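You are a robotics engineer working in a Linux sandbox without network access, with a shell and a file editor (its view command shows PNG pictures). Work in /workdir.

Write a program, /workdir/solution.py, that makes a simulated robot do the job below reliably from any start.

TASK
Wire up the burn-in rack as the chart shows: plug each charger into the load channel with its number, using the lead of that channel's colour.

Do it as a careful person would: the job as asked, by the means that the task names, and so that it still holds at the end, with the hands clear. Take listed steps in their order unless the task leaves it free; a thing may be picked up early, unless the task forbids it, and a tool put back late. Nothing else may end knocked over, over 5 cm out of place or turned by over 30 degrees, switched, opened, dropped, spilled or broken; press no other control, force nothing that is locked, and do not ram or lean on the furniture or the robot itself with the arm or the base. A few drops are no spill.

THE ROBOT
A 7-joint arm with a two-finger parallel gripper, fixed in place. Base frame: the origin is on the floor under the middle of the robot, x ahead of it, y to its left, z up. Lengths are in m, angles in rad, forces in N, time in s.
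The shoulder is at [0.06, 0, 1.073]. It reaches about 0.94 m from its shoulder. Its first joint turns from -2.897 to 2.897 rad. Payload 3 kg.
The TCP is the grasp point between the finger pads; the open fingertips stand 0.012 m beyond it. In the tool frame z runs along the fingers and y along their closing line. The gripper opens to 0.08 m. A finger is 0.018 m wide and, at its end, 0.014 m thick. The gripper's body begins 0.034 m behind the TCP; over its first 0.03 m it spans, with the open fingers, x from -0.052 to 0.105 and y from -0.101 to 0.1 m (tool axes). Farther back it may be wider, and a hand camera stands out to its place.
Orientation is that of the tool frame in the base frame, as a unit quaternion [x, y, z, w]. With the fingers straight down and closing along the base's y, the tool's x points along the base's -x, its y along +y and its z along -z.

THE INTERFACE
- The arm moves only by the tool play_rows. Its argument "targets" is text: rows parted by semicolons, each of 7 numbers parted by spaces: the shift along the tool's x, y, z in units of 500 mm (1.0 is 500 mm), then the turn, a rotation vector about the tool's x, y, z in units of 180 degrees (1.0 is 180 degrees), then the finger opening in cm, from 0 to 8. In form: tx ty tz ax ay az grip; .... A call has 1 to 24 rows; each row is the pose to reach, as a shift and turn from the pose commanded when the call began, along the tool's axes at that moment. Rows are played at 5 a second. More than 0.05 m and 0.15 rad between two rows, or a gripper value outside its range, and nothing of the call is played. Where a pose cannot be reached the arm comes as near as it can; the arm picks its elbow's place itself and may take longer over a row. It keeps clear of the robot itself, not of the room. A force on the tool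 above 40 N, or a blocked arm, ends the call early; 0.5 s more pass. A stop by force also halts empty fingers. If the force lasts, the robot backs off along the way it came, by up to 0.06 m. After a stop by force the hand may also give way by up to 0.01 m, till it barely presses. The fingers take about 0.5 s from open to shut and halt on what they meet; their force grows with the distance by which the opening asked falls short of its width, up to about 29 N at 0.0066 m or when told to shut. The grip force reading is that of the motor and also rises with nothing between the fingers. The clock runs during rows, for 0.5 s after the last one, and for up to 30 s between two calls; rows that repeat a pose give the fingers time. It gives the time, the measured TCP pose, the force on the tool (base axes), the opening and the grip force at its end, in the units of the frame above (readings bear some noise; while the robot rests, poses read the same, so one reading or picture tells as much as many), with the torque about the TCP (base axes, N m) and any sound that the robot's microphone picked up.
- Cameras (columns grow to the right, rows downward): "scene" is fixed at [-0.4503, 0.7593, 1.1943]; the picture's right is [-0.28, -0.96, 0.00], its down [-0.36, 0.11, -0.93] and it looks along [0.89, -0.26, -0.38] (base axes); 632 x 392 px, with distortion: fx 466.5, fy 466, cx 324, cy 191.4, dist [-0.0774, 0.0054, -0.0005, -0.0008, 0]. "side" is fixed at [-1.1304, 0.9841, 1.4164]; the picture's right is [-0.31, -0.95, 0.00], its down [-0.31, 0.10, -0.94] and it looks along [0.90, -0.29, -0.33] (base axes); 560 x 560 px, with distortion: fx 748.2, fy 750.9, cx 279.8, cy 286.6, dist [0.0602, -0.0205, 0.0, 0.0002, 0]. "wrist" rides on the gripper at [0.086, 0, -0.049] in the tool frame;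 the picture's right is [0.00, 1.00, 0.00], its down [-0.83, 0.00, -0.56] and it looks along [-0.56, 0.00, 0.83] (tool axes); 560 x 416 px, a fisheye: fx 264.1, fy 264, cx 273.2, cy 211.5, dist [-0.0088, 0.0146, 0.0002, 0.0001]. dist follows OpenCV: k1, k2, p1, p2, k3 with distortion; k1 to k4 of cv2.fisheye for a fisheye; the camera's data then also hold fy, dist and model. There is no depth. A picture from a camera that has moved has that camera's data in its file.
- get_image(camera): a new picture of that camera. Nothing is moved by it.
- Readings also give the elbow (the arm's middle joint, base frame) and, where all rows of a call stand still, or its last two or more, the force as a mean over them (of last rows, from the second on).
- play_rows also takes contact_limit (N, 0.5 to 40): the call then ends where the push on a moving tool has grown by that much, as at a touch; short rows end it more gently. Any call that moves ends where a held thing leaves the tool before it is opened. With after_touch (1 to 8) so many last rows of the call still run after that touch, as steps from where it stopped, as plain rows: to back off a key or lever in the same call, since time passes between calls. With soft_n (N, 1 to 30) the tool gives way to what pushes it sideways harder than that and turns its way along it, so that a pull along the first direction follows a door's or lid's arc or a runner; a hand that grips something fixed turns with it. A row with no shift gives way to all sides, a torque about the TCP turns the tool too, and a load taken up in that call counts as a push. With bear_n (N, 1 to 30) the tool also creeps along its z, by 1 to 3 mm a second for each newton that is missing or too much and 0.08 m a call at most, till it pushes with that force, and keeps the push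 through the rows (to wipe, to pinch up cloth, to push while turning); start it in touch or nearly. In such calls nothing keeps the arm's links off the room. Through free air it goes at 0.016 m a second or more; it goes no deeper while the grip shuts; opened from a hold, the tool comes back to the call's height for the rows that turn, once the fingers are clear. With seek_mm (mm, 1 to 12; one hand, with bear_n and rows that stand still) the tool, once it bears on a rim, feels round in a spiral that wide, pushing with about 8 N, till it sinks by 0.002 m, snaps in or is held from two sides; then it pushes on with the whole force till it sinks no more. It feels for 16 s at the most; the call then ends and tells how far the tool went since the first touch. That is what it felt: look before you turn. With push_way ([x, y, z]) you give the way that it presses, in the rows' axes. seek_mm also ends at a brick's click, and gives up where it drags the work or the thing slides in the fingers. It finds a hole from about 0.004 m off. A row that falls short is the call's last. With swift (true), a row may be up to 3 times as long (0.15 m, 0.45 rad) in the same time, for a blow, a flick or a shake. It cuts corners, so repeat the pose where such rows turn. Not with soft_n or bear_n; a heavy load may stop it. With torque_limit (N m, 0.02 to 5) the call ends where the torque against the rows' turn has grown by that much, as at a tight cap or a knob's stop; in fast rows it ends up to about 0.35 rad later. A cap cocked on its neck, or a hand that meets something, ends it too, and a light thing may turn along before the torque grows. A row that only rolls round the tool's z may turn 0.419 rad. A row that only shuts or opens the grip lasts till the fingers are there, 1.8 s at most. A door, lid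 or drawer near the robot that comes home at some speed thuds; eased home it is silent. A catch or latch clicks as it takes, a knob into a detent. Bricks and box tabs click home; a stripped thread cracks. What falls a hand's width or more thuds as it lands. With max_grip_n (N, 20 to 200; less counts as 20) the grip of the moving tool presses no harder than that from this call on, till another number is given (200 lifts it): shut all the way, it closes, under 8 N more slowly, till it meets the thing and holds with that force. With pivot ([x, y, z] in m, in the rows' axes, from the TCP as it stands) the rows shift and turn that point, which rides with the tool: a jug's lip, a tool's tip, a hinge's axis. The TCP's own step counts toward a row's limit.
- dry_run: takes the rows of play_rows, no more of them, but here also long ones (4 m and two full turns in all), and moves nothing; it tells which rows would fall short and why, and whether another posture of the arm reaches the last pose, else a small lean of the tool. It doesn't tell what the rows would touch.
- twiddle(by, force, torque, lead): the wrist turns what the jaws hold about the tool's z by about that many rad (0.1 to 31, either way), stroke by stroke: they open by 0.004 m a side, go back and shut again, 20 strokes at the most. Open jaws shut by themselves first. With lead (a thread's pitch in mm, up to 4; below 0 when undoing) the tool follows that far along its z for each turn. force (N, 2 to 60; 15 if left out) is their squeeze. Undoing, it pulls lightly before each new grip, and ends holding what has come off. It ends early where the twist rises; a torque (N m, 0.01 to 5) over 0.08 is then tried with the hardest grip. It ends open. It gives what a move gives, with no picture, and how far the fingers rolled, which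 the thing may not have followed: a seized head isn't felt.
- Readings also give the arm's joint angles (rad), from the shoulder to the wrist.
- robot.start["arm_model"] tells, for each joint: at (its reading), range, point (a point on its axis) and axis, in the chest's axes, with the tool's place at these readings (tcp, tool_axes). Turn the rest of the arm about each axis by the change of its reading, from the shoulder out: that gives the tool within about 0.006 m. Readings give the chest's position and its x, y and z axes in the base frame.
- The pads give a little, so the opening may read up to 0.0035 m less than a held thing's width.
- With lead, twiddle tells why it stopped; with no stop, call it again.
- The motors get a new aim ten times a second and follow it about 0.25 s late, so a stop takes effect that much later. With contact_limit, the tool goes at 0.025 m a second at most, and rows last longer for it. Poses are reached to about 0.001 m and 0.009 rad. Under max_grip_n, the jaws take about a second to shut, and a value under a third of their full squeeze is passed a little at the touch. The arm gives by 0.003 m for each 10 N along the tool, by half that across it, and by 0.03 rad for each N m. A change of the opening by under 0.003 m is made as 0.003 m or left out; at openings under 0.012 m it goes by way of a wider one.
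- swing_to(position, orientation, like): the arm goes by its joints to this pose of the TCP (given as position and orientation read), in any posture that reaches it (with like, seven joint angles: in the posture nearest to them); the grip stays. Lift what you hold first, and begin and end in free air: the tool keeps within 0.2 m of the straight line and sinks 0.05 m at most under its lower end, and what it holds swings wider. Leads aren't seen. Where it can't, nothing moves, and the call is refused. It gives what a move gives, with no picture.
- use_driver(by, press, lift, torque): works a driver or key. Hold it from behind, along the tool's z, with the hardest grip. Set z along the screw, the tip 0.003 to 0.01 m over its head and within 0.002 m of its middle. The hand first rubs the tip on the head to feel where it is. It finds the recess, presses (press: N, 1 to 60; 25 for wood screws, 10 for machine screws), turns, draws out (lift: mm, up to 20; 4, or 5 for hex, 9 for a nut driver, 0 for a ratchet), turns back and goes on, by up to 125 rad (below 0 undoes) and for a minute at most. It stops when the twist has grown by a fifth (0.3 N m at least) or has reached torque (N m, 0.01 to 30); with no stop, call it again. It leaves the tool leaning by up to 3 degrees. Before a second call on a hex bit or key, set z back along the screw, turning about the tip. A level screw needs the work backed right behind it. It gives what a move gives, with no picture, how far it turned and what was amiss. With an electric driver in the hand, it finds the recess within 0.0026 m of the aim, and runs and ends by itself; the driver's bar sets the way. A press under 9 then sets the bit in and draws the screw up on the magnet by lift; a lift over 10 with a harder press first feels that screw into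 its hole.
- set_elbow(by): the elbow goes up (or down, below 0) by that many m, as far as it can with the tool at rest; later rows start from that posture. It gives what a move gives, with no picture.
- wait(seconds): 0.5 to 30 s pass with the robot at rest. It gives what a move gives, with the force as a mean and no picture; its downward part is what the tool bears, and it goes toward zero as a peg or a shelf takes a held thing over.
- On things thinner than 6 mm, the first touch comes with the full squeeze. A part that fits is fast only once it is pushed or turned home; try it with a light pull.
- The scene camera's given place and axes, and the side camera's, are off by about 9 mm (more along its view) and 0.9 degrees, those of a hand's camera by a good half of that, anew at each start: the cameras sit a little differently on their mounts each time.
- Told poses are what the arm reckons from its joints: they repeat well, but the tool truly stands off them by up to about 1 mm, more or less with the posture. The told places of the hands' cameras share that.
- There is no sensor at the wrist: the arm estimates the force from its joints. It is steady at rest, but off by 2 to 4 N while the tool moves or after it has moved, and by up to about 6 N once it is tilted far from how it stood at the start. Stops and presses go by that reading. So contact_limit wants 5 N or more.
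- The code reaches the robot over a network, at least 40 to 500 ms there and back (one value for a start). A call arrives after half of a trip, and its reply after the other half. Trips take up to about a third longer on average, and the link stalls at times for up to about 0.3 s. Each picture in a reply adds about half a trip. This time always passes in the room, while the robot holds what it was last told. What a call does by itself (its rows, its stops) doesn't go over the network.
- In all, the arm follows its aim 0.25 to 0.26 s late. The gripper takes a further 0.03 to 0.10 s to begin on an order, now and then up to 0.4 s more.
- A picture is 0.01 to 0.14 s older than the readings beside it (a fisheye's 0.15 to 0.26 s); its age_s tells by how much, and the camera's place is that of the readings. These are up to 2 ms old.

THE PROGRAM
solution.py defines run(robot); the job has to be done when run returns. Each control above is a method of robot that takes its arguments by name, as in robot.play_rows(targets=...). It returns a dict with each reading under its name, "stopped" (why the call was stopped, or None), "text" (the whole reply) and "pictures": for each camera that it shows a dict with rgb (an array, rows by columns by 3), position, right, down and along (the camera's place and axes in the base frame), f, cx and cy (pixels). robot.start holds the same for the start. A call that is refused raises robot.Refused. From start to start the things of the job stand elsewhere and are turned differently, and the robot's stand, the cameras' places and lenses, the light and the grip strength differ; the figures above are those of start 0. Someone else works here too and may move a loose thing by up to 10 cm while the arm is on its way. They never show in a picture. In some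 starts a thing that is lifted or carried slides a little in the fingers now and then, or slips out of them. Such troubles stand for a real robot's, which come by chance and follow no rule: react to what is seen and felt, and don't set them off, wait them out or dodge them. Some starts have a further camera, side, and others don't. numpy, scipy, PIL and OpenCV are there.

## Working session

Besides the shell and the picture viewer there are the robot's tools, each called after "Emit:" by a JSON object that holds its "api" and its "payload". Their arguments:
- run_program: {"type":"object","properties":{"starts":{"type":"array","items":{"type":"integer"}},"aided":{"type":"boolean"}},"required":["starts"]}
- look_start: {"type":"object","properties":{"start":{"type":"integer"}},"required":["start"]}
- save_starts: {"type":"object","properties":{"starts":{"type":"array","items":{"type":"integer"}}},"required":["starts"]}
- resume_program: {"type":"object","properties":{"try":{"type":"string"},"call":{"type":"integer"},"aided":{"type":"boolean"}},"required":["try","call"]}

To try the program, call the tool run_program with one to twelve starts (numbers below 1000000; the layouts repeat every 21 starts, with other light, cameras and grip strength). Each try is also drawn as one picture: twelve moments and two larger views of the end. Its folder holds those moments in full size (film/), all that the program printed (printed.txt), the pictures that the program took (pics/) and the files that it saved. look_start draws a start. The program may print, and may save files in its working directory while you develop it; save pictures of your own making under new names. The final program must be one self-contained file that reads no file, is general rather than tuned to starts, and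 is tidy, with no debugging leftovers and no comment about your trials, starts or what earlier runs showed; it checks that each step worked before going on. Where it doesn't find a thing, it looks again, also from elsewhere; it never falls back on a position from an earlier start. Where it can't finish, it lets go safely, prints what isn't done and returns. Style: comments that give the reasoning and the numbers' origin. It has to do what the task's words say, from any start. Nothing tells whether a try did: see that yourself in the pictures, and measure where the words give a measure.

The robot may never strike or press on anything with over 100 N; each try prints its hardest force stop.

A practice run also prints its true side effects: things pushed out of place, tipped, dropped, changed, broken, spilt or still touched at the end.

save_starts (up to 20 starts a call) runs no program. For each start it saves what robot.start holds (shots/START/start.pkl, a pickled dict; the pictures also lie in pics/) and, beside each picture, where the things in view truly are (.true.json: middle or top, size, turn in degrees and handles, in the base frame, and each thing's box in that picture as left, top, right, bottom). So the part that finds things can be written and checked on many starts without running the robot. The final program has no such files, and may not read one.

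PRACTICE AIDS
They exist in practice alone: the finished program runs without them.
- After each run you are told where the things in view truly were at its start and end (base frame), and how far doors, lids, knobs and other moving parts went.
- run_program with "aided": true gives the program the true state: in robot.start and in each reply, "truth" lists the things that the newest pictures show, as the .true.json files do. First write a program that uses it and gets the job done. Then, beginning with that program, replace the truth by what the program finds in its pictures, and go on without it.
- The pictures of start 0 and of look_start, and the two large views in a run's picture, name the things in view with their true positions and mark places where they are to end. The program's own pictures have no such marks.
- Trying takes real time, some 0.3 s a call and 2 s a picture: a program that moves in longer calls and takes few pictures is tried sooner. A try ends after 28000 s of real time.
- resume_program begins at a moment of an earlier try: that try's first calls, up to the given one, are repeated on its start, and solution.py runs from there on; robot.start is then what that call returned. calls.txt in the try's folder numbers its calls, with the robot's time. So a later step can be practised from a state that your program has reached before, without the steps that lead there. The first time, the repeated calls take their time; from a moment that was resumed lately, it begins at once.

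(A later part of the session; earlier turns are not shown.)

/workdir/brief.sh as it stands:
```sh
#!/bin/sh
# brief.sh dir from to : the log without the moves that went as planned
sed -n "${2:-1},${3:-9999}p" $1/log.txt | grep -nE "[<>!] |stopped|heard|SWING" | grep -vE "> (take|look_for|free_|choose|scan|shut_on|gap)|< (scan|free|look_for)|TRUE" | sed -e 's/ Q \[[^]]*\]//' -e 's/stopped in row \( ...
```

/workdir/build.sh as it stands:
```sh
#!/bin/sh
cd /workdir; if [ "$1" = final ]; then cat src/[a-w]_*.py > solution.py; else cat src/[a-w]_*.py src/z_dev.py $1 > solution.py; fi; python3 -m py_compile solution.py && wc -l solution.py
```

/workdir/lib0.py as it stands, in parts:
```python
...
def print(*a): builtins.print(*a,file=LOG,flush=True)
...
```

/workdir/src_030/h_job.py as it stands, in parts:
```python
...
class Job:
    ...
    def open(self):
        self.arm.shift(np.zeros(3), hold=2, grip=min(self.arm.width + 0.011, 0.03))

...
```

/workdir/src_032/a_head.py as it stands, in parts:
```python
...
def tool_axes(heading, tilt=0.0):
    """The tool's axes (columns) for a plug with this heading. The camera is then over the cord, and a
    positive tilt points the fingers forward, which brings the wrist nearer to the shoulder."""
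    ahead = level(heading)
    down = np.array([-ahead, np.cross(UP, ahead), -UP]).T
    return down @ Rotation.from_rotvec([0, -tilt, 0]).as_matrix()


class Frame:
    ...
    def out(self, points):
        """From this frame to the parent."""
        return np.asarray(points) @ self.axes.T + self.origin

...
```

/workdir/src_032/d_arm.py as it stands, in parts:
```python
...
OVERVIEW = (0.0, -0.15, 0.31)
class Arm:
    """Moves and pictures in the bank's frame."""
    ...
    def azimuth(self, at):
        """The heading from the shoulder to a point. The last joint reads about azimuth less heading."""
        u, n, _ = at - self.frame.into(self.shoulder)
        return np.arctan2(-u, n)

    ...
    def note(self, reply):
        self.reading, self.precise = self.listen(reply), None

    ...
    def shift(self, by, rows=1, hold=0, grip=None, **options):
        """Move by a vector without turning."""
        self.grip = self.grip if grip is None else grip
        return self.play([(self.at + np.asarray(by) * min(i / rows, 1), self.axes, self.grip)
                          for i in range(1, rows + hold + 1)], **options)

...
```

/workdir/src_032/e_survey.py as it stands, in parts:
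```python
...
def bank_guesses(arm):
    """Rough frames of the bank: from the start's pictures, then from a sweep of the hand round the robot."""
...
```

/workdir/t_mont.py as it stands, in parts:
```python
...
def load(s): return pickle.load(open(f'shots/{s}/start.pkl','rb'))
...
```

View /workdir/v/a.png

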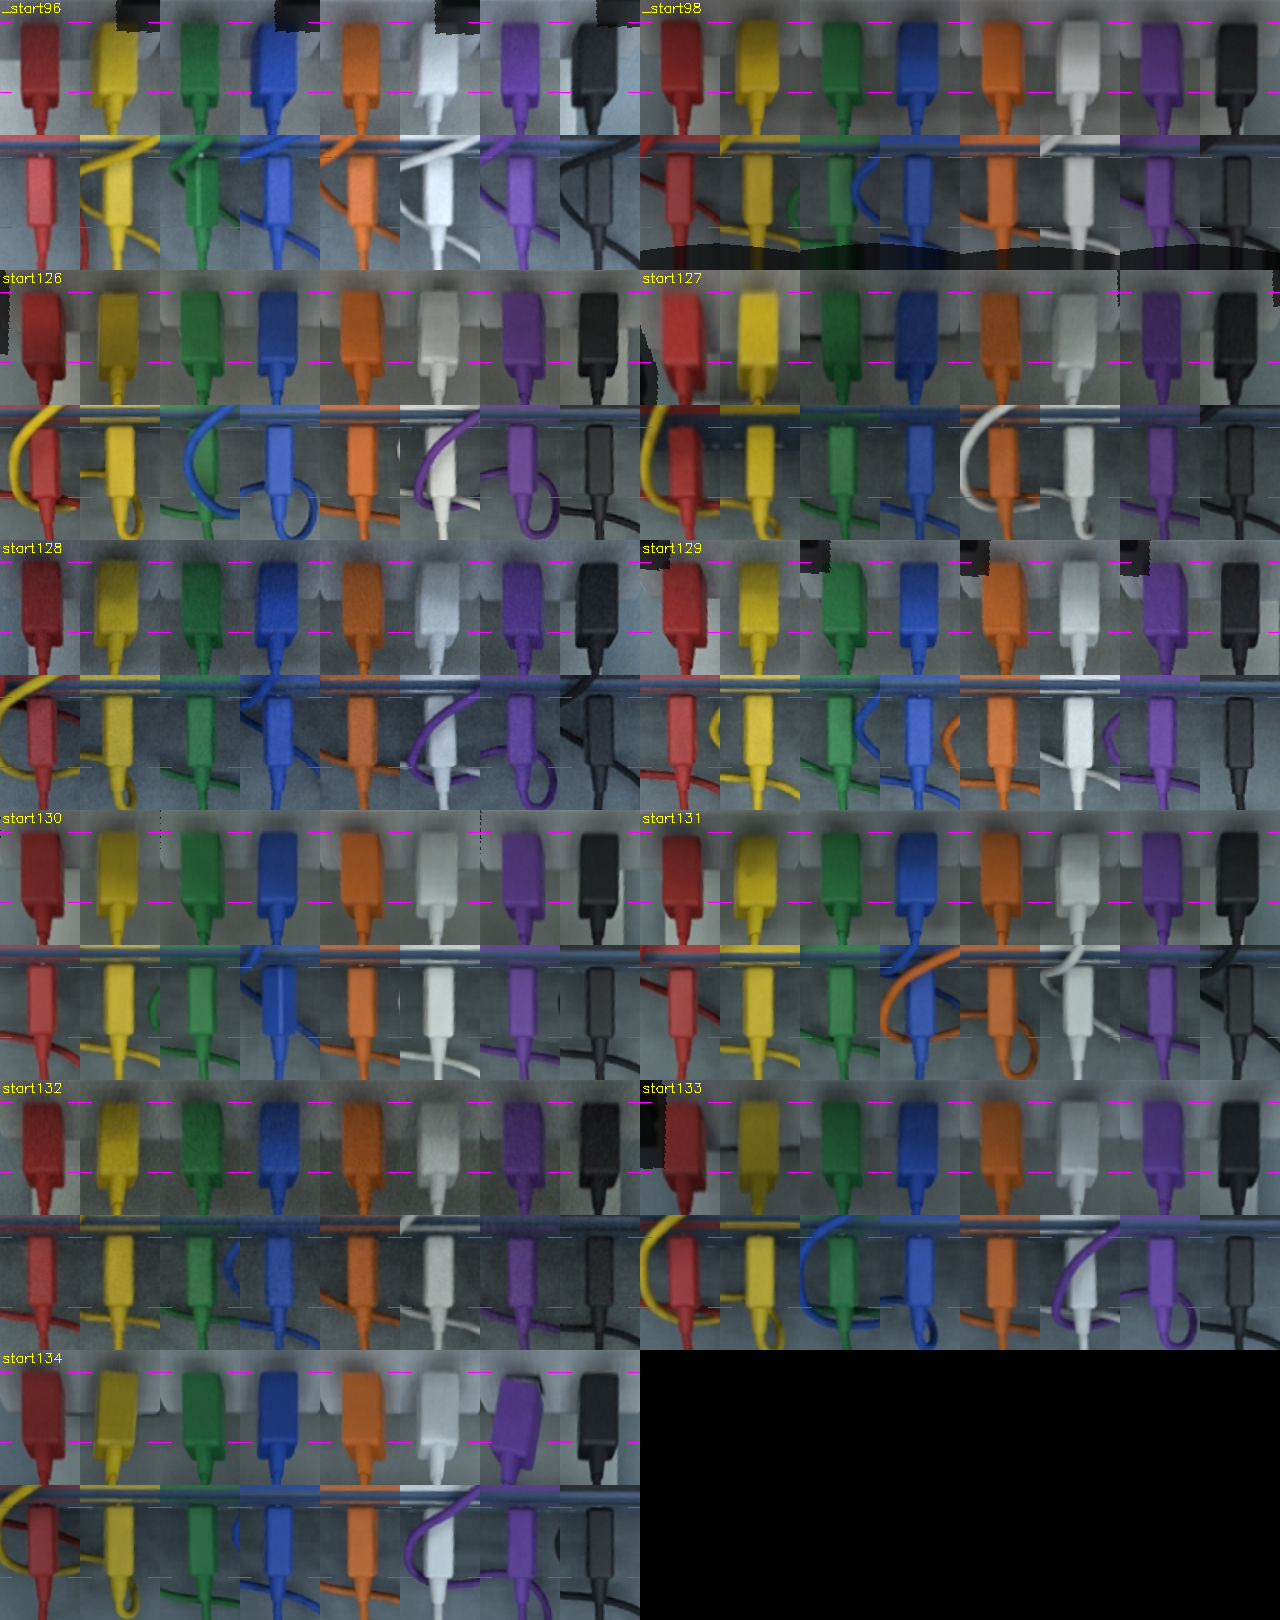

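```bash
cd /workdir; W=170 ./brief.sh runs/039_start134 | awk -F: '$1>240' | grep -v "< gap -\|< gap 0.0$" | head -150
```

```text
251:   < take P(green flat [0.0387, -0.0686, 0.0044] h-0.08 p0.00 r0.00 m0.03)
254:   > put_down [0.0387, -0.13, 0.005] 0.0 
282: > wire 4 [0.1966, -0.0911, 0.0045] 
294:   < take P(orange flat [0.1967, -0.091, 0.0048] h-0.15 p0.01 r0.00 m0.03)
295:   > plug_flat 4 
301:     > push_home 4 0 [[0, -0.012, 0]] 
304:       #163 t329 24 at [28.6, 86.6, 122.4] miss 4.9 h-0.01 t0.08 q7 -0.01 F [2.1, -14.8, 4.2] w 0.015 {'contact_limit': 24} heard: snap
309:     < push_home True
310:     > plug_barrel 4 [-0.019, -0.177, 0.0] 
323:       < take P(orange barrel [-0.0071, -0.177, 0.0051] h3.14 p-0.01 r-0.07 m0.03)
332:       > push_home 4 1 [[0.0074, -0.015, 0.07], [0.0074, -0.004, 0], [-0.016, -0.001, 0]] 
335:         #182 t370 24 at [31.9, -17.8, 40.2] miss 5.1 h-0.00 t0.10 q7 -0.32 F [2.4, -15.9, 6.2] w 0.0099 {'contact_limit': 24} heard: snap
340:       < push_home True
353: SWING [0.0001, -0.1501, 0.3101] [0.76, -0.3, 0.19, 2.44, 0.07, 0.99, 0.11] None : 0.1 | joint angles: [0.764, -0.295, 0.188, 2.442, 0.07, 0.99, 0.11] | elbow: [0.039
374: > wire 7 [0.1183, -0.0494, 0.0045] 
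386:   < take P(black flat [0.1181, -0.0486, 0.0035] h-0.10 p0.01 r0.00 m0.02)
387:   > plug_flat 7 
390:     #209 t416 15 at [115.8, -87.3, 180.4] miss 184.6 h-0.06 t0.20 q7 0.00 F [0.2, -0.2, -1.0] w 0.0  heard: thud stopped in row 8: the held thing left the tool; the 
391:   ! TROUBLE plug_flat the hand was stopped, or lost what it held
392: > let_go 
415: > wire 7 [0.1182, -0.0494, 0.0045] 
427:   < take P(black flat [0.1175, -0.0493, 0.0035] h-0.35 p0.04 r0.00 m0.04)
428:   > plug_flat 7 
434:     > push_home 7 0 [[0, -0.012, 0]] 
437:       #232 t465 24 at [215.1, 83.1, 122.9] miss 6.3 h-0.01 t0.15 q7 -0.21 F [-0.3, -19.4, 3.7] w 0.015 {'contact_limit': 24} heard: snap
442:     < push_home True
443:     > plug_barrel 7 [0.127, -0.177, 0.0] 
456:       < take P(black barrel [0.1423, -0.1689, 0.0049] h2.88 p0.03 r-0.02 m0.05)
465:       > push_home 7 1 [[0.028, -0.015, 0.07], [0.028, -0.008, 0], [0.028, 0.001, 0], [-0.024, 0.001, 0]] 
468:         #251 t506 24 at [217.5, -19.0, 41.0] miss 6.6 h-0.00 t0.07 q7 -0.44 F [-0.5, -1.8, -0.1] w 0.0099 {'contact_limit': 24} heard: snap TOUCH23
472:       < push_home True
482:       < gap 0.0015
483:       > unplug 7 1 
489:         #263 t525 9 at [216.9, -45.4, 40.0] miss 1.1 h0.01 t0.10 q7 -0.50 F [1.8, 0.7, -0.2] w 0.0101  heard: pop
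497:       > push_home 7 1 [[-0.028, -0.015, 0.07], [-0.028, -0.008, 0], [-0.028, 0.001, 0], [0.024, 0.001, 0]] 
500:         #269 t539 24 at [218.1, -20.4, 40.7] miss 6.3 h0.00 t0.09 q7 -0.47 F [-0.0, -19.6, 5.6] w 0.0099 {'contact_limit': 24} heard: snap
505:       < push_home True
534: > wire 6 [0.3161, -0.0918, 0.0045] 
546:   < take P(purple flat [0.316, -0.0916, 0.0044] h0.35 p-0.01 r0.00 m0.03)
547:   > plug_flat 6 
553:     > push_home 6 0 [[0, -0.012, 0]] 
556:       #298 t597 24 at [153.1, 84.6, 121.4] miss 5.3 h-0.00 t0.10 q7 -0.10 F [0.4, -18.6, 4.4] w 0.015 {'contact_limit': 24} heard: snap
561:     < push_home True
562:     > plug_barrel 6 [0.085, -0.177, 0.0] 
575:       < take P(purple barrel [0.0873, -0.1879, 0.005] h2.94 p0.03 r0.10 m0.04)
584:       > push_home 6 1 [[0.0074, -0.015, 0.07], [0.0074, -0.004, 0], [-0.016, -0.001, 0]] 
587:         #317 t637 24 at [155.9, -16.9, 43.9] miss 5.4 h-0.00 t0.06 q7 -0.40 F [0.7, -13.2, 3.8] w 0.0099 {'contact_limit': 24} heard: snap
592:       < push_home True
619: > wire 5 [-0.0879, -0.0562, 0.0045] 
631:   < take P(white flat [-0.0881, -0.056, 0.0037] h-0.39 p0.01 r0.00 m0.03)
632:   > plug_flat 5 
638:     > push_home 5 0 [[0, -0.012, 0]] 
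641:       #346 t692 24 at [90.7, 83.2, 120.9] miss 5.9 h-0.01 t0.18 q7 -0.25 F [0.4, -17.8, 1.5] w 0.015 {'contact_limit': 24} heard: snap
646:     < push_home True
647:     > plug_barrel 5 [-0.007, -0.177, 0.0] 
659:       < take P(white barrel [0.0284, -0.1725, 0.0082] h2.32 p-0.25 r0.01 m0.04)
667:       > push_home 5 1 [[0.0074, -0.015, 0.07], [0.0074, -0.004, 0], [-0.016, -0.001, 0]] 
670:         #363 t728 24 at [93.3, -26.0, 37.8] miss 12.0 h0.00 t0.25 q7 -0.79 F [0.9, -2.3, 1.4] w 0.0101 {'contact_limit': 24} TOUCH18
673:         #366 t743 6 at [93.3, -23.6, 32.7] miss 6.6 h-0.01 t0.24 q7 -0.73 F [-0.1, -8.7, 0.6] w 0.0101 {'seek_mm': 4, 'bear_n': 24} : [0.0011, 0.0022, -0.005] stoppe
678:         #371 t752 7 at [95.0, -21.0, 28.0] miss 3.0 h0.03 t0.40 q7 -1.29 F [1.5, -6.8, 4.3] w 0.0099 {'bear_n': 24} stops so far: 1, the hardest at 40 N stopped in r
684:       < push_home False
686:       > put_down [0.0284, -0.1525, 0.0082] 2.3176 
689:         #380 t770 8 at [31.8, -148.7, 23.3] miss 8.7 h2.32 t0.25 q7 -2.74 F [-1.6, 0.2, 2.1] w 0.0099 {'contact_limit': 12} stops so far: 1, the hardest at 40 N TOUC
691:         #382 t773 8 at [32.2, -149.2, 23.1] miss 8.5 h2.32 t0.25 q7 -2.74 F [-1.1, -0.3, 2.1] w 0.0099 {'contact_limit': 12} stops so far: 1, the hardest at 40 N TOU
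694:     ! TROUBLE plug_barrel its barrel plug didn't go in
695: > let_go 
708: > plug_barrel 5 [0.0268, -0.1496, 0.0056] 
720:   < take P(white barrel [0.0276, -0.1506, 0.0093] h1.85 p-0.26 r-0.01 m0.06)
728:   > push_home 5 1 [[0.028, -0.015, 0.07], [0.028, -0.008, 0], [0.028, 0.001, 0], [-0.024, 0.001, 0]] 
735:     #411 t844 6 at [93.6, -12.8, 40.7] miss 1.5 h-0.01 t0.18 q7 -0.54 F [1.2, -9.3, 0.5] w 0.0101 {'seek_mm': 4, 'bear_n': 24} : [0.0003, 0.0009, 0.0012] stops so fa
746:   < push_home False
748:   > put_down [0.0276, -0.1306, 0.0093] 2.2155 
751:     #425 t871 9 at [26.6, -131.7, 22.7] miss 7.4 h2.21 t0.25 q7 -2.57 F [-1.3, -1.0, 1.9] w 0.0099 {'contact_limit': 12} stops so far: 1, the hardest at 40 N TOUCH7
753:     #427 t874 8 at [26.9, -130.8, 22.9] miss 7.6 h2.21 t0.24 q7 -2.56 F [-0.8, 0.1, 0.4] w 0.0099 {'contact_limit': 12} stops so far: 1, the hardest at 40 N TOUCH7
756: ! TROUBLE plug_barrel its barrel plug didn't go in
757: > let_go 
770: > rehang 5 
771:   > unplug 5 0 
777:     #444 t906 9 at [89.9, 56.7, 120.6] miss 0.5 h-0.02 t0.10 q7 -0.10 F [1.5, 0.2, 0.1] w 0.015  heard: pop stops so far: 1, the hardest at 40 N
779:   > plug_flat 5 
785:     > push_home 5 0 [[0, -0.012, 0]] 
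788:       #451 t926 24 at [90.7, 81.6, 121.5] miss 6.5 h-0.00 t0.08 q7 -0.08 F [0.5, -2.4, 2.8] w 0.015 {'contact_limit': 24} heard: snap stops so far: 1, the hardest at
792:     < push_home True
793:     > plug_barrel 5 [-0.007, -0.177, 0.0] 
805:       < take P(white barrel [0.0266, -0.1655, 0.0067] h1.84 p0.01 r-0.00 m0.06)
813:       > push_home 5 1 [[0.028, -0.015, 0.07], [0.028, -0.008, 0], [0.028, 0.001, 0], [-0.024, 0.001, 0]] 
816:         #467 t958 24 at [93.9, -24.8, 38.7] miss 13.3 h-0.00 t0.09 q7 -0.35 F [1.1, -0.8, -2.7] w 0.0099 {'contact_limit': 24} stops so far: 1, the hardest at 40 N T
819:         #470 t971 6 at [93.8, -19.6, 43.7] miss 8.5 h-0.01 t0.05 q7 -0.30 F [1.5, -10.5, 0.4] w 0.0099 {'seek_mm': 4, 'bear_n': 24} : [0.0036, 0.004, 0.0044] stops s
820:         #471 t973 5 at [93.8, -16.0, 42.0] miss 4.3 h-0.00 t0.10 q7 -0.33 F [0.4, -20.5, 4.6] w 0.0099 {'bear_n': 24} heard: snap stops so far: 1, the hardest at 40 
825:       < push_home True
850: > wire 2 [0.0316, -0.1186, 0.0045] 
862:   < take P(green flat [0.0319, -0.118, 0.0041] h0.25 p-0.01 r0.00 m0.03)
863:   > plug_flat 2 
869:     > push_home 2 0 [[0, -0.012, 0]] 
872:       #500 t1028 24 at [-95.7, 87.3, 121.1] miss 4.7 h-0.01 t0.10 q7 0.24 F [3.8, -20.0, 4.3] w 0.0149 {'contact_limit': 24} heard: snap stops so far: 1, the hardest
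877:     < push_home True
878:     > plug_barrel 2 [-0.113, -0.177, 0.0] 
891:       < take P(green barrel [-0.0967, -0.1694, 0.0055] h-2.86 p-0.06 r-0.06 m0.03)
900:       > push_home 2 1 [[0.0074, -0.015, 0.07], [0.0074, -0.004, 0], [-0.016, -0.001, 0]] 
903:         #519 t1069 24 at [-92.3, -17.7, 37.1] miss 6.4 h0.00 t0.06 q7 0.04 F [0.3, 5.1, -2.3] w 0.0099 {'contact_limit': 24} heard: snap stops so far: 1, the hardest
907:       < push_home True
917:       < gap 0.0005
918:       > unplug 2 1 
924:         #531 t1088 9 at [-93.8, -45.7, 40.1] miss 0.9 h-0.00 t0.10 q7 0.07 F [0.4, 0.2, -0.3] w 0.0099  heard: pop stops so far: 1, the hardest at 40 N
932:       > push_home 2 1 [[0.028, -0.015, 0.07], [0.028, -0.008, 0], [0.028, 0.001, 0], [-0.024, 0.001, 0]] 
935:         #537 t1102 24 at [-92.4, -22.0, 39.3] miss 8.2 h0.00 t0.09 q7 0.05 F [2.8, 2.5, -1.3] w 0.0099 {'contact_limit': 24} stops so far: 1, the hardest at 40 N TOU
938:         #540 t1113 6 at [-92.1, -19.5, 41.2] miss 3.3 h0.02 t0.07 q7 0.07 F [1.7, -8.8, -0.9] w 0.0099 {'seek_mm': 4, 'bear_n': 24} : [0.002, 0.0016, 0.0019] heard: 
942:       < push_home True
965: > wire 3 [-0.2371, -0.126, 0.0045] 
977:   < take P(blue flat [-0.2369, -0.1252, 0.0035] h-0.46 p0.03 r0.00 m0.02)
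978:   > plug_flat 3 
984:     > push_home 3 0 [[0, -0.012, 0]] 
987:       #568 t1167 24 at [-33.4, 86.9, 122.4] miss 5.0 h-0.01 t0.05 q7 -0.13 F [1.8, -17.6, 3.9] w 0.015 {'contact_limit': 24} heard: snap stops so far: 1, the hardest
992:     < push_home True
993:     > plug_barrel 3 [-0.051, -0.177, 0.0] 
1006:       < take P(blue barrel [-0.0645, -0.1722, 0.0052] h-3.10 p-0.03 r-0.07 m0.03)
1015:       > push_home 3 1 [[0.0074, -0.015, 0.07], [0.0074, -0.004, 0], [-0.016, -0.001, 0]] 
1018:         #587 t1208 24 at [-30.3, -18.1, 40.4] miss 6.7 h0.00 t0.12 q7 -0.47 F [2.3, -19.7, 3.5] w 0.0099 {'contact_limit': 24} heard: snap stops so far: 1, the hard
1023:       < push_home True
1036: SWING [0.0003, -0.15, 0.3105] [0.76, -0.29, 0.2, 2.44, 0.07, 0.99, 0.11] None 5, 2.438, 0.068, 0.993, 0.112] | elbow: [0.039, 0.0019, 1.3991] | chest position: [-0.
1037: > inspect 
1079:   < gap 0.005
1080:   > press 5 1 0.005 
1086:     #609 t1252 24 at [93.3, -20.4, 39.0] miss 12.3 h0.01 t0.09 q7 0.12 F [-0.5, -0.2, -0.1] w 0.0112 {'contact_limit': 24} stops so far: 1, the hardest at 40 N TOUC
1099:   < gap 0.0025
1100:   > press 6 0 0.0025 
1106:     #621 t1274 24 at [152.6, 83.8, 120.2] miss 7.6 h-0.01 t0.10 q7 -0.01 F [1.9, -5.9, 1.4] w 0.015 {'contact_limit': 24} stops so far: 1, the hardest at 40 N TOUCH
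```

View /workdir/runs/039_start134/film.png

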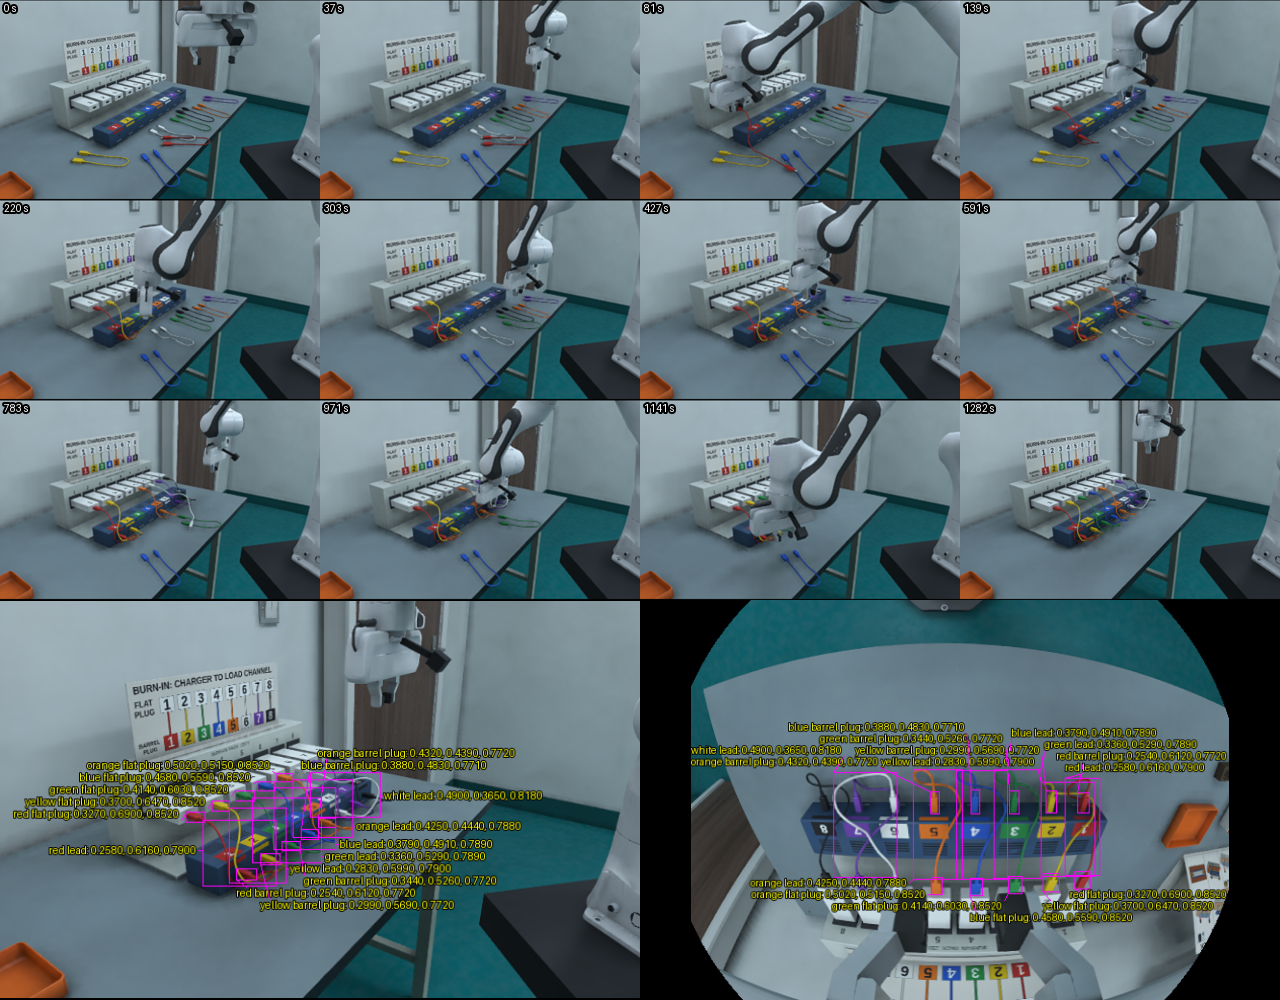

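```bash
cd /workdir; sed -n '826,838p;1060,1112p' runs/039_start134/log.txt | grep -v "gap\|edges" | sed -e 's/ Q \[[^]]*\]//' -e 's/stops so far: 1, the hardest at 40 N//' | cut -c1-170; python3 - <<'E'
import pickle,numpy as np
E
cat > /tmp/x_p.py <<'E'
def run(robot):
    arm = Arm(robot); ARM[0]=arm; arm.frame = next(bank_guesses(arm))
    print(robot.start['joint angles'], robot.start['position'], robot.start['elbow'], arm.at, arm.heading)
    for at in (OVERVIEW,):
        x, y, z = arm.frame.out(at)
        like = np.array(robot.start["joint angles"]) * (0, 1, 0, 1, 0, 1, 0)
        like[[0, 6]] = np.arctan2(y, x), arm.azimuth(at)
        o = Rotation.from_matrix(arm.frame.axes @ tool_axes(0.0, 0)).as_quat().tolist()
        print([x,y,z], like)
        for kw in (dict(like=like.tolist()), {}):
            try:
                r = robot.swing_to(position=[x, y, z], orientation=o, **kw); print(r['joint angles'])
            except robot.Refused as e: print(e)
    r=robot.start
    for by in (0.1,0.1,-0.1):
        try:
            r=robot.set_elbow(by=by); print(r['joint angles'], r['elbow'], r['text'][-200:])
        except robot.Refused as e: print(e)
E
./build.sh /tmp/x_p.py
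```

```text
       #476 t980 5 at [93.6, -15.2, 210.7] miss 0.8 h0.00 t0.10 q7 -0.13 F [0.6, -0.7, -0.0] w 0.021  
       #477 t982 5 at [92.8, 70.6, 199.9] miss 0.7 h-0.00 t-0.00 q7 -0.18 F [-0.1, -0.8, 0.4] w 0.021  
       #478 t984 3 at [93.1, 69.9, 160.4] miss 0.4 h-0.00 t0.00 q7 -0.20 F [-0.8, 0.3, -1.3] w 0.0795  
       look w096 [0.0927, 0.0699, 0.1605] t 983.5
 > scan 
   #480 t987 11 at [360.8, -119.8, 170.2] miss 1.1 h-0.00 t0.00 q7 -0.72 F [1.5, 0.3, 0.5] w 0.0306  
   look w097 [0.3604, -0.1196, 0.1701] t 986.9
   #603 t1236 6 at [61.9, 69.9, 159.3] miss 0.7 h-0.00 t0.00 q7 0.12 F [-0.1, -0.3, -0.2] w 0.0798  
   look w121 [0.0616, 0.0698, 0.1592] t 1235.7
   > press 5 1 0.005 
     #605 t1238 7 at [94.0, -19.8, 85.2] miss 1.3 h0.01 t0.10 q7 0.10 F [0.7, 1.1, -1.4] w 0.0246  
     > shut_on G([0.0933, -0.0208, 0.0398] h0.00 t0.10 o0.0250 f0.0270 c0.00) [0.009, 0.0155] 
       #606 t1240 3 at [93.2, -20.9, 53.8] miss 0.2 h0.01 t0.11 q7 0.11 F [0.7, -0.0, 0.5] w 0.0246  
       #607 t1242 8 at [93.5, -21.2, 39.0] miss 0.9 h0.00 t0.10 q7 0.13 F [0.5, 0.1, -0.6] w 0.0246 {'contact_limit': 12} 
       #608 t1248 3 at [93.2, -21.1, 39.4] miss 0.5 h0.01 t0.10 q7 0.12 F [0.4, -0.4, -0.6] w 0.0112  
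     #609 t1252 24 at [93.3, -20.4, 39.0] miss 12.3 h0.01 t0.09 q7 0.12 F [-0.5, -0.2, -0.1] w 0.0112 {'contact_limit': 24}  stopped in row 17: the force on the tool chan
     #610 t1254 1 at [93.3, -20.4, 38.8] miss 0.2 h0.01 t0.10 q7 0.13 F [0.6, -1.1, -1.6] w 0.0112  
     #611 t1255 3 at [92.9, -20.1, 40.1] miss 1.4 h0.01 t0.10 q7 0.13 F [0.1, -0.0, -0.7] w 0.0221  
     #612 t1256 3 at [93.2, -20.6, 100.0] miss 0.6 h0.01 t0.10 q7 0.09 F [-0.3, -0.6, -0.2] w 0.0221  
   #613 t1258 6 at [93.3, -20.7, 210.1] miss 0.1 h-0.00 t0.10 q7 0.01 F [-0.7, -0.7, 0.1] w 0.0221  
   #614 t1260 6 at [186.7, 70.8, 200.2] miss 1.1 h0.00 t-0.00 q7 -0.10 F [-0.1, 0.2, -1.4] w 0.0221  
   #615 t1262 4 at [185.8, 70.0, 160.4] miss 0.4 h0.00 t0.00 q7 -0.09 F [-0.5, 1.1, -1.0] w 0.0795  
   look w122 [0.1855, 0.0698, 0.1603] t 1261.9
   > press 6 0 0.0025 
     #617 t1264 3 at [151.5, 80.8, 165.7] miss 0.8 h-0.00 t0.10 q7 -0.03 F [-0.4, -0.1, -0.4] w 0.0302  
     > shut_on G([0.1522, 0.0809, 0.1205] h-0.01 t0.10 o0.0300 f0.1077 c0.00) [0.0145, 0.016] 
       #618 t1265 3 at [152.6, 81.4, 134.5] miss 0.6 h-0.01 t0.10 q7 -0.01 F [-1.1, -1.2, 0.2] w 0.0302  
       #619 t1268 8 at [151.8, 81.2, 120.4] miss 0.5 h-0.01 t0.10 q7 -0.01 F [-0.1, -0.2, -0.6] w 0.0302 {'contact_limit': 12} 
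       #620 t1269 3 at [152.5, 80.9, 120.3] miss 0.8 h-0.01 t0.10 q7 -0.01 F [0.9, -0.8, -0.6] w 0.015  
     #621 t1274 24 at [152.6, 83.8, 120.2] miss 7.6 h-0.01 t0.10 q7 -0.01 F [1.9, -5.9, 1.4] w 0.015 {'contact_limit': 24}  stopped in row 22: the force on the tool chang
     #622 t1275 1 at [152.6, 83.8, 120.3] miss 0.1 h-0.01 t0.10 q7 -0.01 F [2.1, -6.0, 1.5] w 0.015  
     #623 t1277 3 at [152.7, 83.8, 120.3] miss 0.1 h-0.01 t0.10 q7 -0.01 F [0.2, -1.2, -1.1] w 0.0259  
     #624 t1278 3 at [152.6, 83.6, 179.3] miss 1.0 h-0.01 t0.10 q7 -0.03 F [0.3, -1.0, -1.8] w 0.0259  
1674 solution.py
```

Emit:
{"api": "run_program", "payload": {"starts": [86]}}

```text
start 86: the program ran to its end; ended at 4 s after 5 calls; force stops 0; side effects: none; picture: runs/040_start86/film.png
truly, at the start (base frame, m): red lead middle [0.051, 0.589, 0.742]; red flat plug middle [0.106, 0.664, 0.745], turned -49.0 degrees; red barrel plug middle [0.133, 0.634, 0.745], turned -49.0 degrees; yellow lead middle [-0.1, 0.681, 0.742]; yellow flat plug middle [-0.043, 0.756, 0.745], turned -50.0 degrees; yellow barrel plug middle [-0.017, 0.725, 0.745], turned -50.0 degrees; green lead middle [0.143, 0.431, 0.742]; green flat plug middle [0.2, 0.503, 0.745], turned -49.0 degrees; green barrel plug middle [0.227, 0.476, 0.745], turned -53.0 degrees; blue lead middle [-0.032, 0.637, 0.742]; blue flat plug middle [0.025, 0.71, 0.745], turned -50.0 degrees; blue barrel plug middle [0.051, 0.68, 0.745], turned -50.0 degrees; orange lead middle [0.261, 0.294, 0.742]; orange flat plug middle [0.325, 0.363, 0.745], turned -56.0 degrees; orange barrel plug middle [0.348, 0.33, 0.745], turned -56.0 degrees; white lead middle [0.08, 0.474, 0.742]
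truly, at the end (base frame, m): red lead middle [0.051, 0.589, 0.742]; red flat plug middle [0.106, 0.664, 0.745], turned -49.0 degrees; red barrel plug middle [0.133, 0.634, 0.745], turned -49.0 degrees; yellow lead middle [-0.1, 0.681, 0.742]; yellow flat plug middle [-0.043, 0.756, 0.745], turned -50.0 degrees; yellow barrel plug middle [-0.017, 0.725, 0.745], turned -50.0 degrees; green lead middle [0.143, 0.431, 0.742]; green flat plug middle [0.2, 0.503, 0.745], turned -49.0 degrees; green barrel plug middle [0.227, 0.476, 0.745], turned -53.0 degrees; blue lead middle [-0.032, 0.637, 0.742]; blue flat plug middle [0.025, 0.71, 0.745], turned -50.0 degrees; blue barrel plug middle [0.051, 0.68, 0.745], turned -50.0 degrees; orange lead middle [0.261, 0.294, 0.742]; orange flat plug middle [0.325, 0.363, 0.745], turned -56.0 degrees; orange barrel plug middle [0.348, 0.33, 0.745], turned -56.0 degrees; white lead middle [0.08, 0.474, 0.742]
[0.946, -0.719, 1.021, 2.346, 0.627, 1.288, 1.634] [-0.1782, 0.3699, 1.0888] [-0.1, -0.1009, 1.339] [-0.10371366 -0.42784637  0.3488    ] -0.7330382858376188
[np.float64(0.09767807364133559), np.float64(0.47874124160482007), np.float64(1.05)] [ 1.36952779 -0.719       0.          2.346       0.          1.288
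  0.75942516]
it found no way there; nothing moved
it found no way there; nothing moved
[1.033, -0.639, 0.967, 2.354, 0.546, 1.237, 1.698] [-0.075, -0.0949, 1.3551] 37, 1.698]
elbow: [-0.075, -0.0949, 1.3551]
out of reach, approached as far as the arm can: row 1
chest position: [0.0001, -0.0, 1.0728]
chest axes: [[1.0, 0.0, 0.0], [0.0, 1.0, 0.0], [0.0, 0.0, 1.0]]
[1.08, -0.602, 0.934, 2.36, 0.506, 1.216, 1.73] [-0.0639, -0.0909, 1.3612] 16, 1.73]
elbow: [-0.0639, -0.0909, 1.3612]
out of reach, approached as far as the arm can: row 1
chest position: [0.0001, -0.0, 1.0728]
chest axes: [[1.0, 0.0, 0.0], [0.0, 1.0, 0.0], [0.0, 0.0, 1.0]]
[0.721, -1.016, 1.107, 2.311, 0.867, 1.497, 1.443] [-0.1761, -0.1092, 1.271] .1
joint angles: [0.721, -1.016, 1.107, 2.311, 0.867, 1.497, 1.443]
elbow: [-0.1761, -0.1092, 1.271]
chest position: [0.0, -0.0, 1.0728]
chest axes: [[1.0, 0.0, 0.0], [0.0, 1.0, 0.0], [0.0, 0.0, 1.0]]
```

```bash
cd /workdir; python3 - <<'E'
import pickle,glob,numpy as np
for f in sorted(glob.glob('shots/*/start.pkl'),key=lambda f:int(f.split('/')[1])):
    s=pickle.load(open(f,'rb')); print(f.split('/')[1], np.round(s['joint angles'],2), np.round(s['position'],2), np.round(s['elbow'],2))
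E
ls runs/040_start86/film runs/040_start86/pics
```

```text
0 [ 0.4  -0.6  -0.06  2.68 -0.04  1.05  0.37] [0.39 0.12 1.06] [-0.04 -0.05  1.38]
1 [ 1.16 -0.31  0.02  2.53  0.01  0.92  1.18] [0.22 0.39 1.03] [ 0.05 -0.02  1.4 ]
2 [ 1.07 -0.52  0.69  2.65  0.4   0.95  1.44] [-0.01  0.38  1.01] [-0.04 -0.06  1.38]
3 [ 0.28 -0.27  0.01  2.52  0.    0.89  0.29] [0.48 0.12 1.01] [ 0.06 -0.    1.4 ]
4 [ 1.27 -0.6   0.02  2.59  0.01  1.15  1.28] [0.16 0.35 1.09] [ 0.03 -0.1   1.38]
5 [ 0.76 -0.29  0.    2.46  0.    0.97  0.76] [0.38 0.3  1.04] [ 0.05 -0.01  1.4 ]
6 [ 1.05 -0.51  0.02  2.72  0.01  0.94  1.06] [0.23 0.32 1.02] [ 0.02 -0.07  1.39]
7 [ 1.27 -0.33  0.22  2.34  0.08  1.12  1.44] [0.09 0.45 1.1 ] [ 0.04 -0.02  1.4 ]
8 [ 0.2  -0.5   0.01  2.65  0.01  0.98  0.21] [0.43 0.08 1.04] [-0.02 -0.01  1.39]
9 [ 1.03 -0.3   0.    2.52  0.    0.93  1.04] [0.28 0.37 1.03] [ 0.05 -0.01  1.4 ]
10 [ 1.12 -0.46  0.62  2.5   0.3   1.05  1.53] [-0.02  0.41  1.05] [-0.02 -0.05  1.39]
11 [ 1.3  -0.2   0.02  2.27  0.    1.07  1.32] [0.18 0.47 1.08] [0.06 0.02 1.4 ]
12 [ 1.33 -0.24  0.    2.25  0.    1.13  1.34] [0.17 0.46 1.1 ] [0.06 0.01 1.4 ]
13 [ 0.54 -0.16  0.    2.42  0.    0.88  0.54] [0.46 0.24 1.01] [0.09 0.02 1.4 ]
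14 [ 0.58 -0.3   0.02  2.38  0.01  1.06  0.59] [0.43 0.25 1.08] [ 0.05 -0.01  1.4 ]
15 [ 1.14 -0.18  0.38  2.33  0.08  0.98  1.47] [0.08 0.48 1.05] [0.04 0.03 1.4 ]
16 [ 1.44 -0.11  0.53  2.25  0.07  0.99  1.93] [-0.14  0.46  1.04] [0.02 0.04 1.4 ]
17 [ 1.38 -0.51  0.04  2.71  0.02  0.94  1.4 ] [0.12 0.36 1.02] [ 0.04 -0.08  1.39]
18 [ 0.37 -0.59 -0.12  2.76 -0.08  0.96  0.32] [0.39 0.09 1.02] [-0.04 -0.05  1.38]
19 [ 0.95 -0.01  0.    2.23  0.    0.92  0.95] [0.36 0.43 1.02] [0.11 0.06 1.39]
20 [ 0.39 -0.15  0.    2.31  0.    0.98  0.39] [0.51 0.19 1.05] [0.09 0.01 1.4 ]
86 [ 0.95 -0.72  1.02  2.35  0.63  1.29  1.63] [-0.18  0.37  1.09] [-0.1  -0.1   1.34]
105 [ 0.52 -0.32  0.03  2.47  0.01  0.99  0.54] [0.43 0.23 1.05] [ 0.04 -0.01  1.4 ]
106 [ 0.97 -0.02  0.    2.22  0.    0.94  0.97] [0.36 0.43 1.02] [0.1  0.06 1.39]
107 [ 0.72 -0.37  0.01  2.39  0.01  1.12  0.72] [0.38 0.29 1.1 ] [ 0.03 -0.02  1.4 ]
108 [ 1.16 -0.6   0.01  2.69  0.01  1.04  1.17] [0.2  0.33 1.05] [ 0.02 -0.1   1.38]
109 [ 0.54 -0.34  0.03  2.44  0.01  1.04  0.56] [0.42 0.24 1.07] [ 0.03 -0.01  1.4 ]
110 [ 0.8  -0.26  0.01  2.48  0.    0.93  0.8 ] [0.37 0.32 1.03] [ 0.06 -0.    1.4 ]
111 [ 1.21 -0.49 -0.    2.69 -0.    0.94  1.21] [0.19 0.35 1.03] [ 0.03 -0.07  1.39]
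112 [ 1.14 -0.57  0.01  2.57  0.01  1.14  1.14] [0.21 0.34 1.09] [ 0.02 -0.09  1.38]
113 [ 0.72 -0.32  0.    2.44 -0.    1.01  0.72] [0.39 0.29 1.06] [ 0.05 -0.01  1.4 ]
114 [ 1.28 -0.14  0.19  2.24  0.03  1.03  1.45] [0.11 0.5  1.06] [0.06 0.04 1.4 ]
115 [ 1.21 -0.34  0.03  2.57  0.01  0.91  1.23] [0.2  0.39 1.02] [ 0.05 -0.02  1.4 ]
116 [ 0.76 -0.25  0.    2.35  0.    1.04  0.76] [0.4  0.32 1.07] [0.06 0.   1.4 ]
117 [ 1.48  0.04  0.02  2.13 -0.    0.97  1.5 ] [0.1  0.54 1.03] [0.07 0.09 1.38]
118 [ 1.21 -0.12  0.32  2.16  0.04  1.09  1.51] [0.07 0.51 1.08] [0.05 0.05 1.4 ]
119 [ 1.11 -0.33  0.46  2.51  0.18  0.94  1.45] [0.05 0.43 1.03] [ 0.01 -0.01  1.4 ]
120 [ 1.65 -0.15  0.34  2.16  0.06  1.13  1.96] [-0.15  0.46  1.1 ] [0.03 0.03 1.4 ]
121 [ 1.19 -0.1   0.03  2.35  0.    0.89  1.22] [0.23 0.46 1.01] [0.08 0.05 1.4 ]
122 [ 1.32 -0.56  0.    2.73  0.    0.97  1.32] [0.15 0.34 1.03] [ 0.04 -0.1   1.38]
123 [ 1.02 -0.08  0.    2.12  0.    1.1   1.03] [0.33 0.45 1.09] [0.09 0.05 1.39]
124 [-0.03 -0.27 -0.26  2.27 -0.08  1.14 -0.26] [ 0.51 -0.15  1.11] [ 0.05 -0.02  1.4 ]
runs/040_start86/film:
00_0s.png
01_0s.png
02_0s.png
03_0s.png
04_0s.png
05_0s.png
06_4s.png
07_4s.png
08_4s.png
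09_4s.png
10_4s.png
11_4s.png

runs/040_start86/pics:
000_scene.json
000_scene.png
000_side.json
000_side.png
000_wrist.json
000_wrist.png
```

View /workdir/runs/039_start86/film.png

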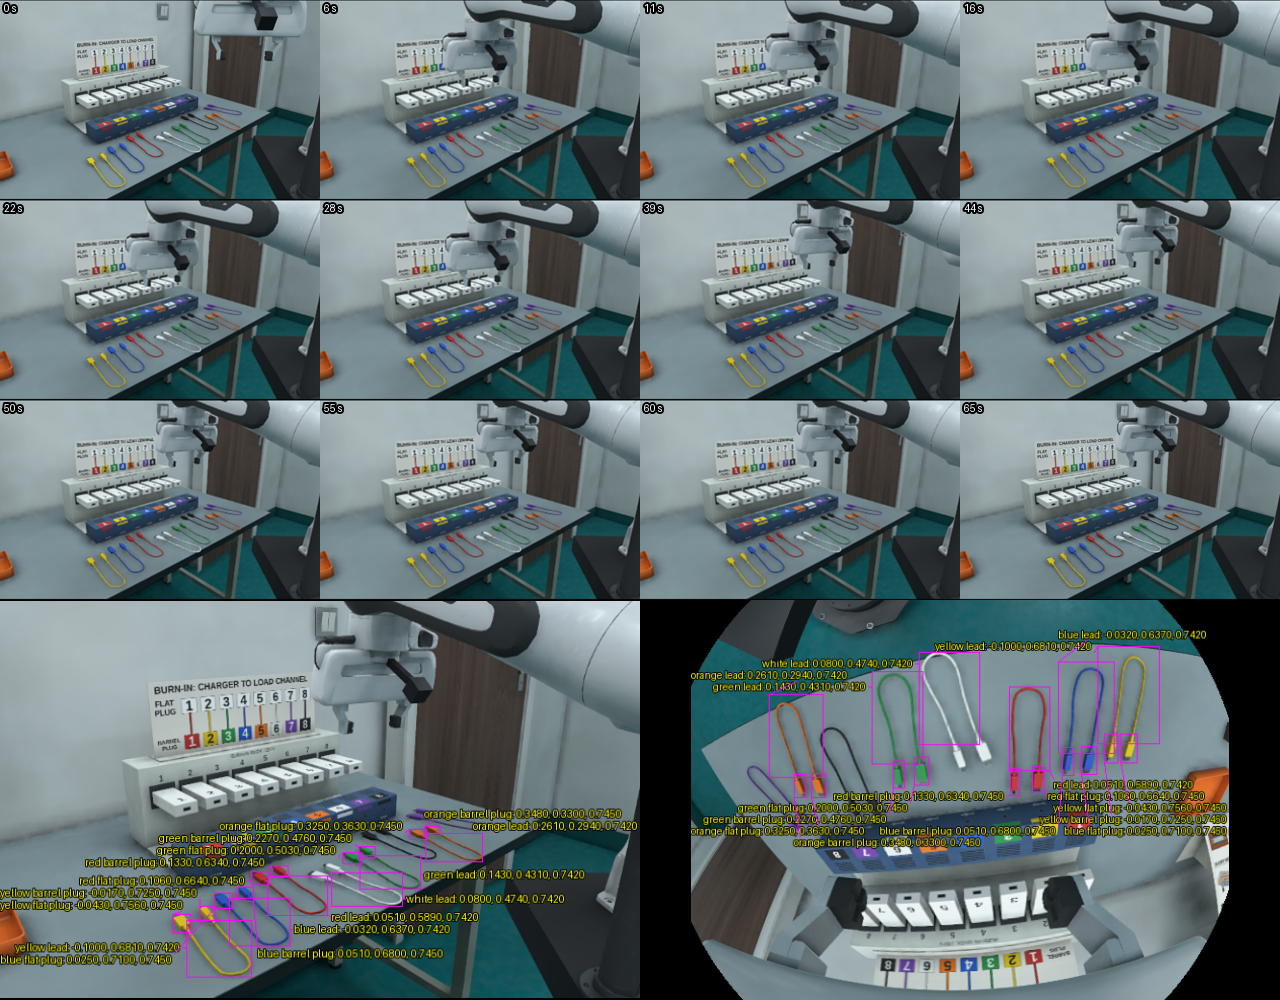

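```bash
cd /workdir; cat > /tmp/x_p.py <<'E'
def run(robot):
    arm = Arm(robot); ARM[0]=arm; arm.frame = next(bank_guesses(arm))
    def sw(at, heading=0.0):
        x, y, z = arm.frame.out(at)
        like = np.array(robot.start["joint angles"]) * (0, 1, 0, 1, 0, 1, 0)
        like[[0, 6]] = np.arctan2(y, x), arm.azimuth(at)-heading
        o = Rotation.from_matrix(arm.frame.axes @ tool_axes(heading, 0)).as_quat().tolist()
        try:
            arm.note(robot.swing_to(position=[x, y, z], orientation=o, like=like.tolist())); print('ok', arm.reading['joint angles']); return True
        except robot.Refused as e: print(e)
    print(robot.dry_run(targets='0 0 0 0 0 0 8')['text'])
    for k in range(6):
        arm.note(robot.set_elbow(by=0.2)); print(arm.reading['joint angles'], arm.reading['elbow'])
        if sw(np.array(OVERVIEW)): return
    sw(arm.at, arm.heading)
    sw(np.array(OVERVIEW))
E
./build.sh /tmp/x_p.py
```

```text
1672 solution.py
```

Emit:
{"api": "run_program", "payload": {"starts": [86]}}

```text
start 86: the program ran to its end; ended at 6 s after 15 calls; force stops 0; side effects: none; picture: runs/041_start86/film.png
truly, at the start (base frame, m): red lead middle [0.051, 0.589, 0.742]; red flat plug middle [0.106, 0.664, 0.745], turned -49.0 degrees; red barrel plug middle [0.133, 0.634, 0.745], turned -49.0 degrees; yellow lead middle [-0.1, 0.681, 0.742]; yellow flat plug middle [-0.043, 0.756, 0.745], turned -50.0 degrees; yellow barrel plug middle [-0.017, 0.725, 0.745], turned -50.0 degrees; green lead middle [0.143, 0.431, 0.742]; green flat plug middle [0.2, 0.503, 0.745], turned -49.0 degrees; green barrel plug middle [0.227, 0.476, 0.745], turned -53.0 degrees; blue lead middle [-0.032, 0.637, 0.742]; blue flat plug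 middle [0.025, 0.71, 0.745], turned -50.0 degrees; blue barrel plug middle [0.051, 0.68, 0.745], turned -50.0 degrees; orange lead middle [0.261, 0.294, 0.742]; orange flat plug middle [0.325, 0.363, 0.745], turned -56.0 degrees; orange barrel plug middle [0.348, 0.33, 0.745], turned -56.0 degrees; white lead middle [0.08, 0.474, 0.742]
truly, at the end (base frame, m): red lead middle [0.051, 0.589, 0.742]; red flat plug middle [0.106, 0.664, 0.745], turned -49.0 degrees; red barrel plug middle [0.133, 0.634, 0.745], turned -49.0 degrees; yellow lead middle [-0.1, 0.681, 0.742]; yellow flat plug middle [-0.043, 0.756, 0.745], turned -50.0 degrees; yellow barrel plug middle [-0.017, 0.725, 0.745], turned -50.0 degrees; green lead middle [0.143, 0.431, 0.742]; green flat plug middle [0.2, 0.503, 0.745], turned -49.0 degrees; green barrel plug middle [0.227, 0.476, 0.745], turned -53.0 degrees; blue lead middle [-0.032, 0.637, 0.742]; blue flat plug middle [0.025, 0.71, 0.745], turned -50.0 degrees; blue barrel plug middle [0.051, 0.68, 0.745], turned -50.0 degrees; orange lead middle [0.261, 0.294, 0.742]; orange flat plug middle [0.325, 0.363, 0.745], turned -56.0 degrees; orange barrel plug middle [0.348, 0.33, 0.745], turned -56.0 degrees; white lead middle [0.08, 0.474, 0.742]
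every row is in reach
[1.028, -0.642, 0.97, 2.354, 0.55, 1.241, 1.695] [-0.077, -0.0949, 1.3541]
it found no way there; nothing moved
[1.082, -0.6, 0.932, 2.36, 0.506, 1.216, 1.73] [-0.0629, -0.0909, 1.3612]
it found no way there; nothing moved
[1.082, -0.602, 0.932, 2.358, 0.506, 1.216, 1.73] [-0.0629, -0.0909, 1.3612]
it found no way there; nothing moved
[1.082, -0.602, 0.932, 2.358, 0.506, 1.216, 1.73] [-0.0629, -0.0909, 1.3612]
it found no way there; nothing moved
[1.082, -0.602, 0.932, 2.358, 0.506, 1.216, 1.73] [-0.0629, -0.0909, 1.3612]
it found no way there; nothing moved
[1.082, -0.602, 0.932, 2.358, 0.506, 1.216, 1.73] [-0.0629, -0.0909, 1.3612]
it found no way there; nothing moved
it found no way there; nothing moved
it found no way there; nothing moved
```

```bash
cd /workdir; python3 - <<'E'
import pickle,numpy as np
for k in (86,2,107):
    s=pickle.load(open(f'shots/{k}/start.pkl','rb'))
    print(k,{n:np.round(p['position'],2).tolist() for n,p in s['pictures'].items()}, s['arm_model']['range'])
print(s['arm_model'].keys())
E
cat > /tmp/x_p.py <<'E'
def run(robot):
    arm = Arm(robot); ARM[0]=arm
    for d in np.r_[np.eye(3),-np.eye(3),[[.7,.7,0],[.7,-.7,0]]]:
        rows=[np.r_[d*k*0.04 @ arm.axes/0.5,0,0,0,8] for k in range(1,8)]
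        print(d, robot.dry_run(targets=";".join(" ".join("%.5f" % v for v in row) for row in rows))['text'][:330])
    at=arm.at; ax=arm.axes
    def sw(at):
        x, y, z = at
        like = np.array(robot.start["joint angles"]) * (0, 1, 0, 1, 0, 1, 0)
        like[[0, 6]] = np.arctan2(y, x), np.arctan2(y, x)
        try:
            arm.note(robot.swing_to(position=[x, y, z], orientation=[0,1,0,0], like=like.tolist())); print('ok', arm.reading['joint angles']); return True
        except robot.Refused as e: print(e)
    for k in range(5):
        arm.shift(np.array([0,0.04,0]),hold=1); print(arm.at, arm.reading['joint angles'])
        if sw((0.1,0.48,1.05)): return
E
./build.sh /tmp/x_p.py
```

```text
86 {'scene': [-0.65, 0.5, 1.15], 'wrist': [-0.26, 0.37, 1.14], 'side': [0.61, -0.56, 1.24]} [[-2.86234, 2.86234], [-1.72788, 1.72788], [-2.86234, 2.86234], [0.10472, 3.03687], [-2.86234, 2.86234], [-0.57596, 3.12414], [-3.64774, 2.07694]]
2 {'scene': [-0.62, 0.67, 1.07], 'wrist': [-0.1, 0.38, 1.06], 'side': [0.36, -0.29, 1.07]} [[-2.86234, 2.86234], [-1.72788, 1.72788], [-2.86234, 2.86234], [0.10472, 3.03687], [-2.86234, 2.86234], [-0.57596, 3.12414], [-3.64774, 2.07694]]
107 {'scene': [-0.61, 0.68, 1.13], 'wrist': [0.3, 0.29, 1.15], 'side': [0.63, -0.16, 1.13]} [[-2.86234, 2.86234], [-1.72788, 1.72788], [-2.86234, 2.86234], [0.10472, 3.03687], [-2.86234, 2.86234], [-0.57596, 3.12414], [-3.64774, 2.07694]]
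dict_keys(['at', 'range', 'point', 'axis', 'slides', 'tcp', 'tool_axes'])
1672 solution.py
```

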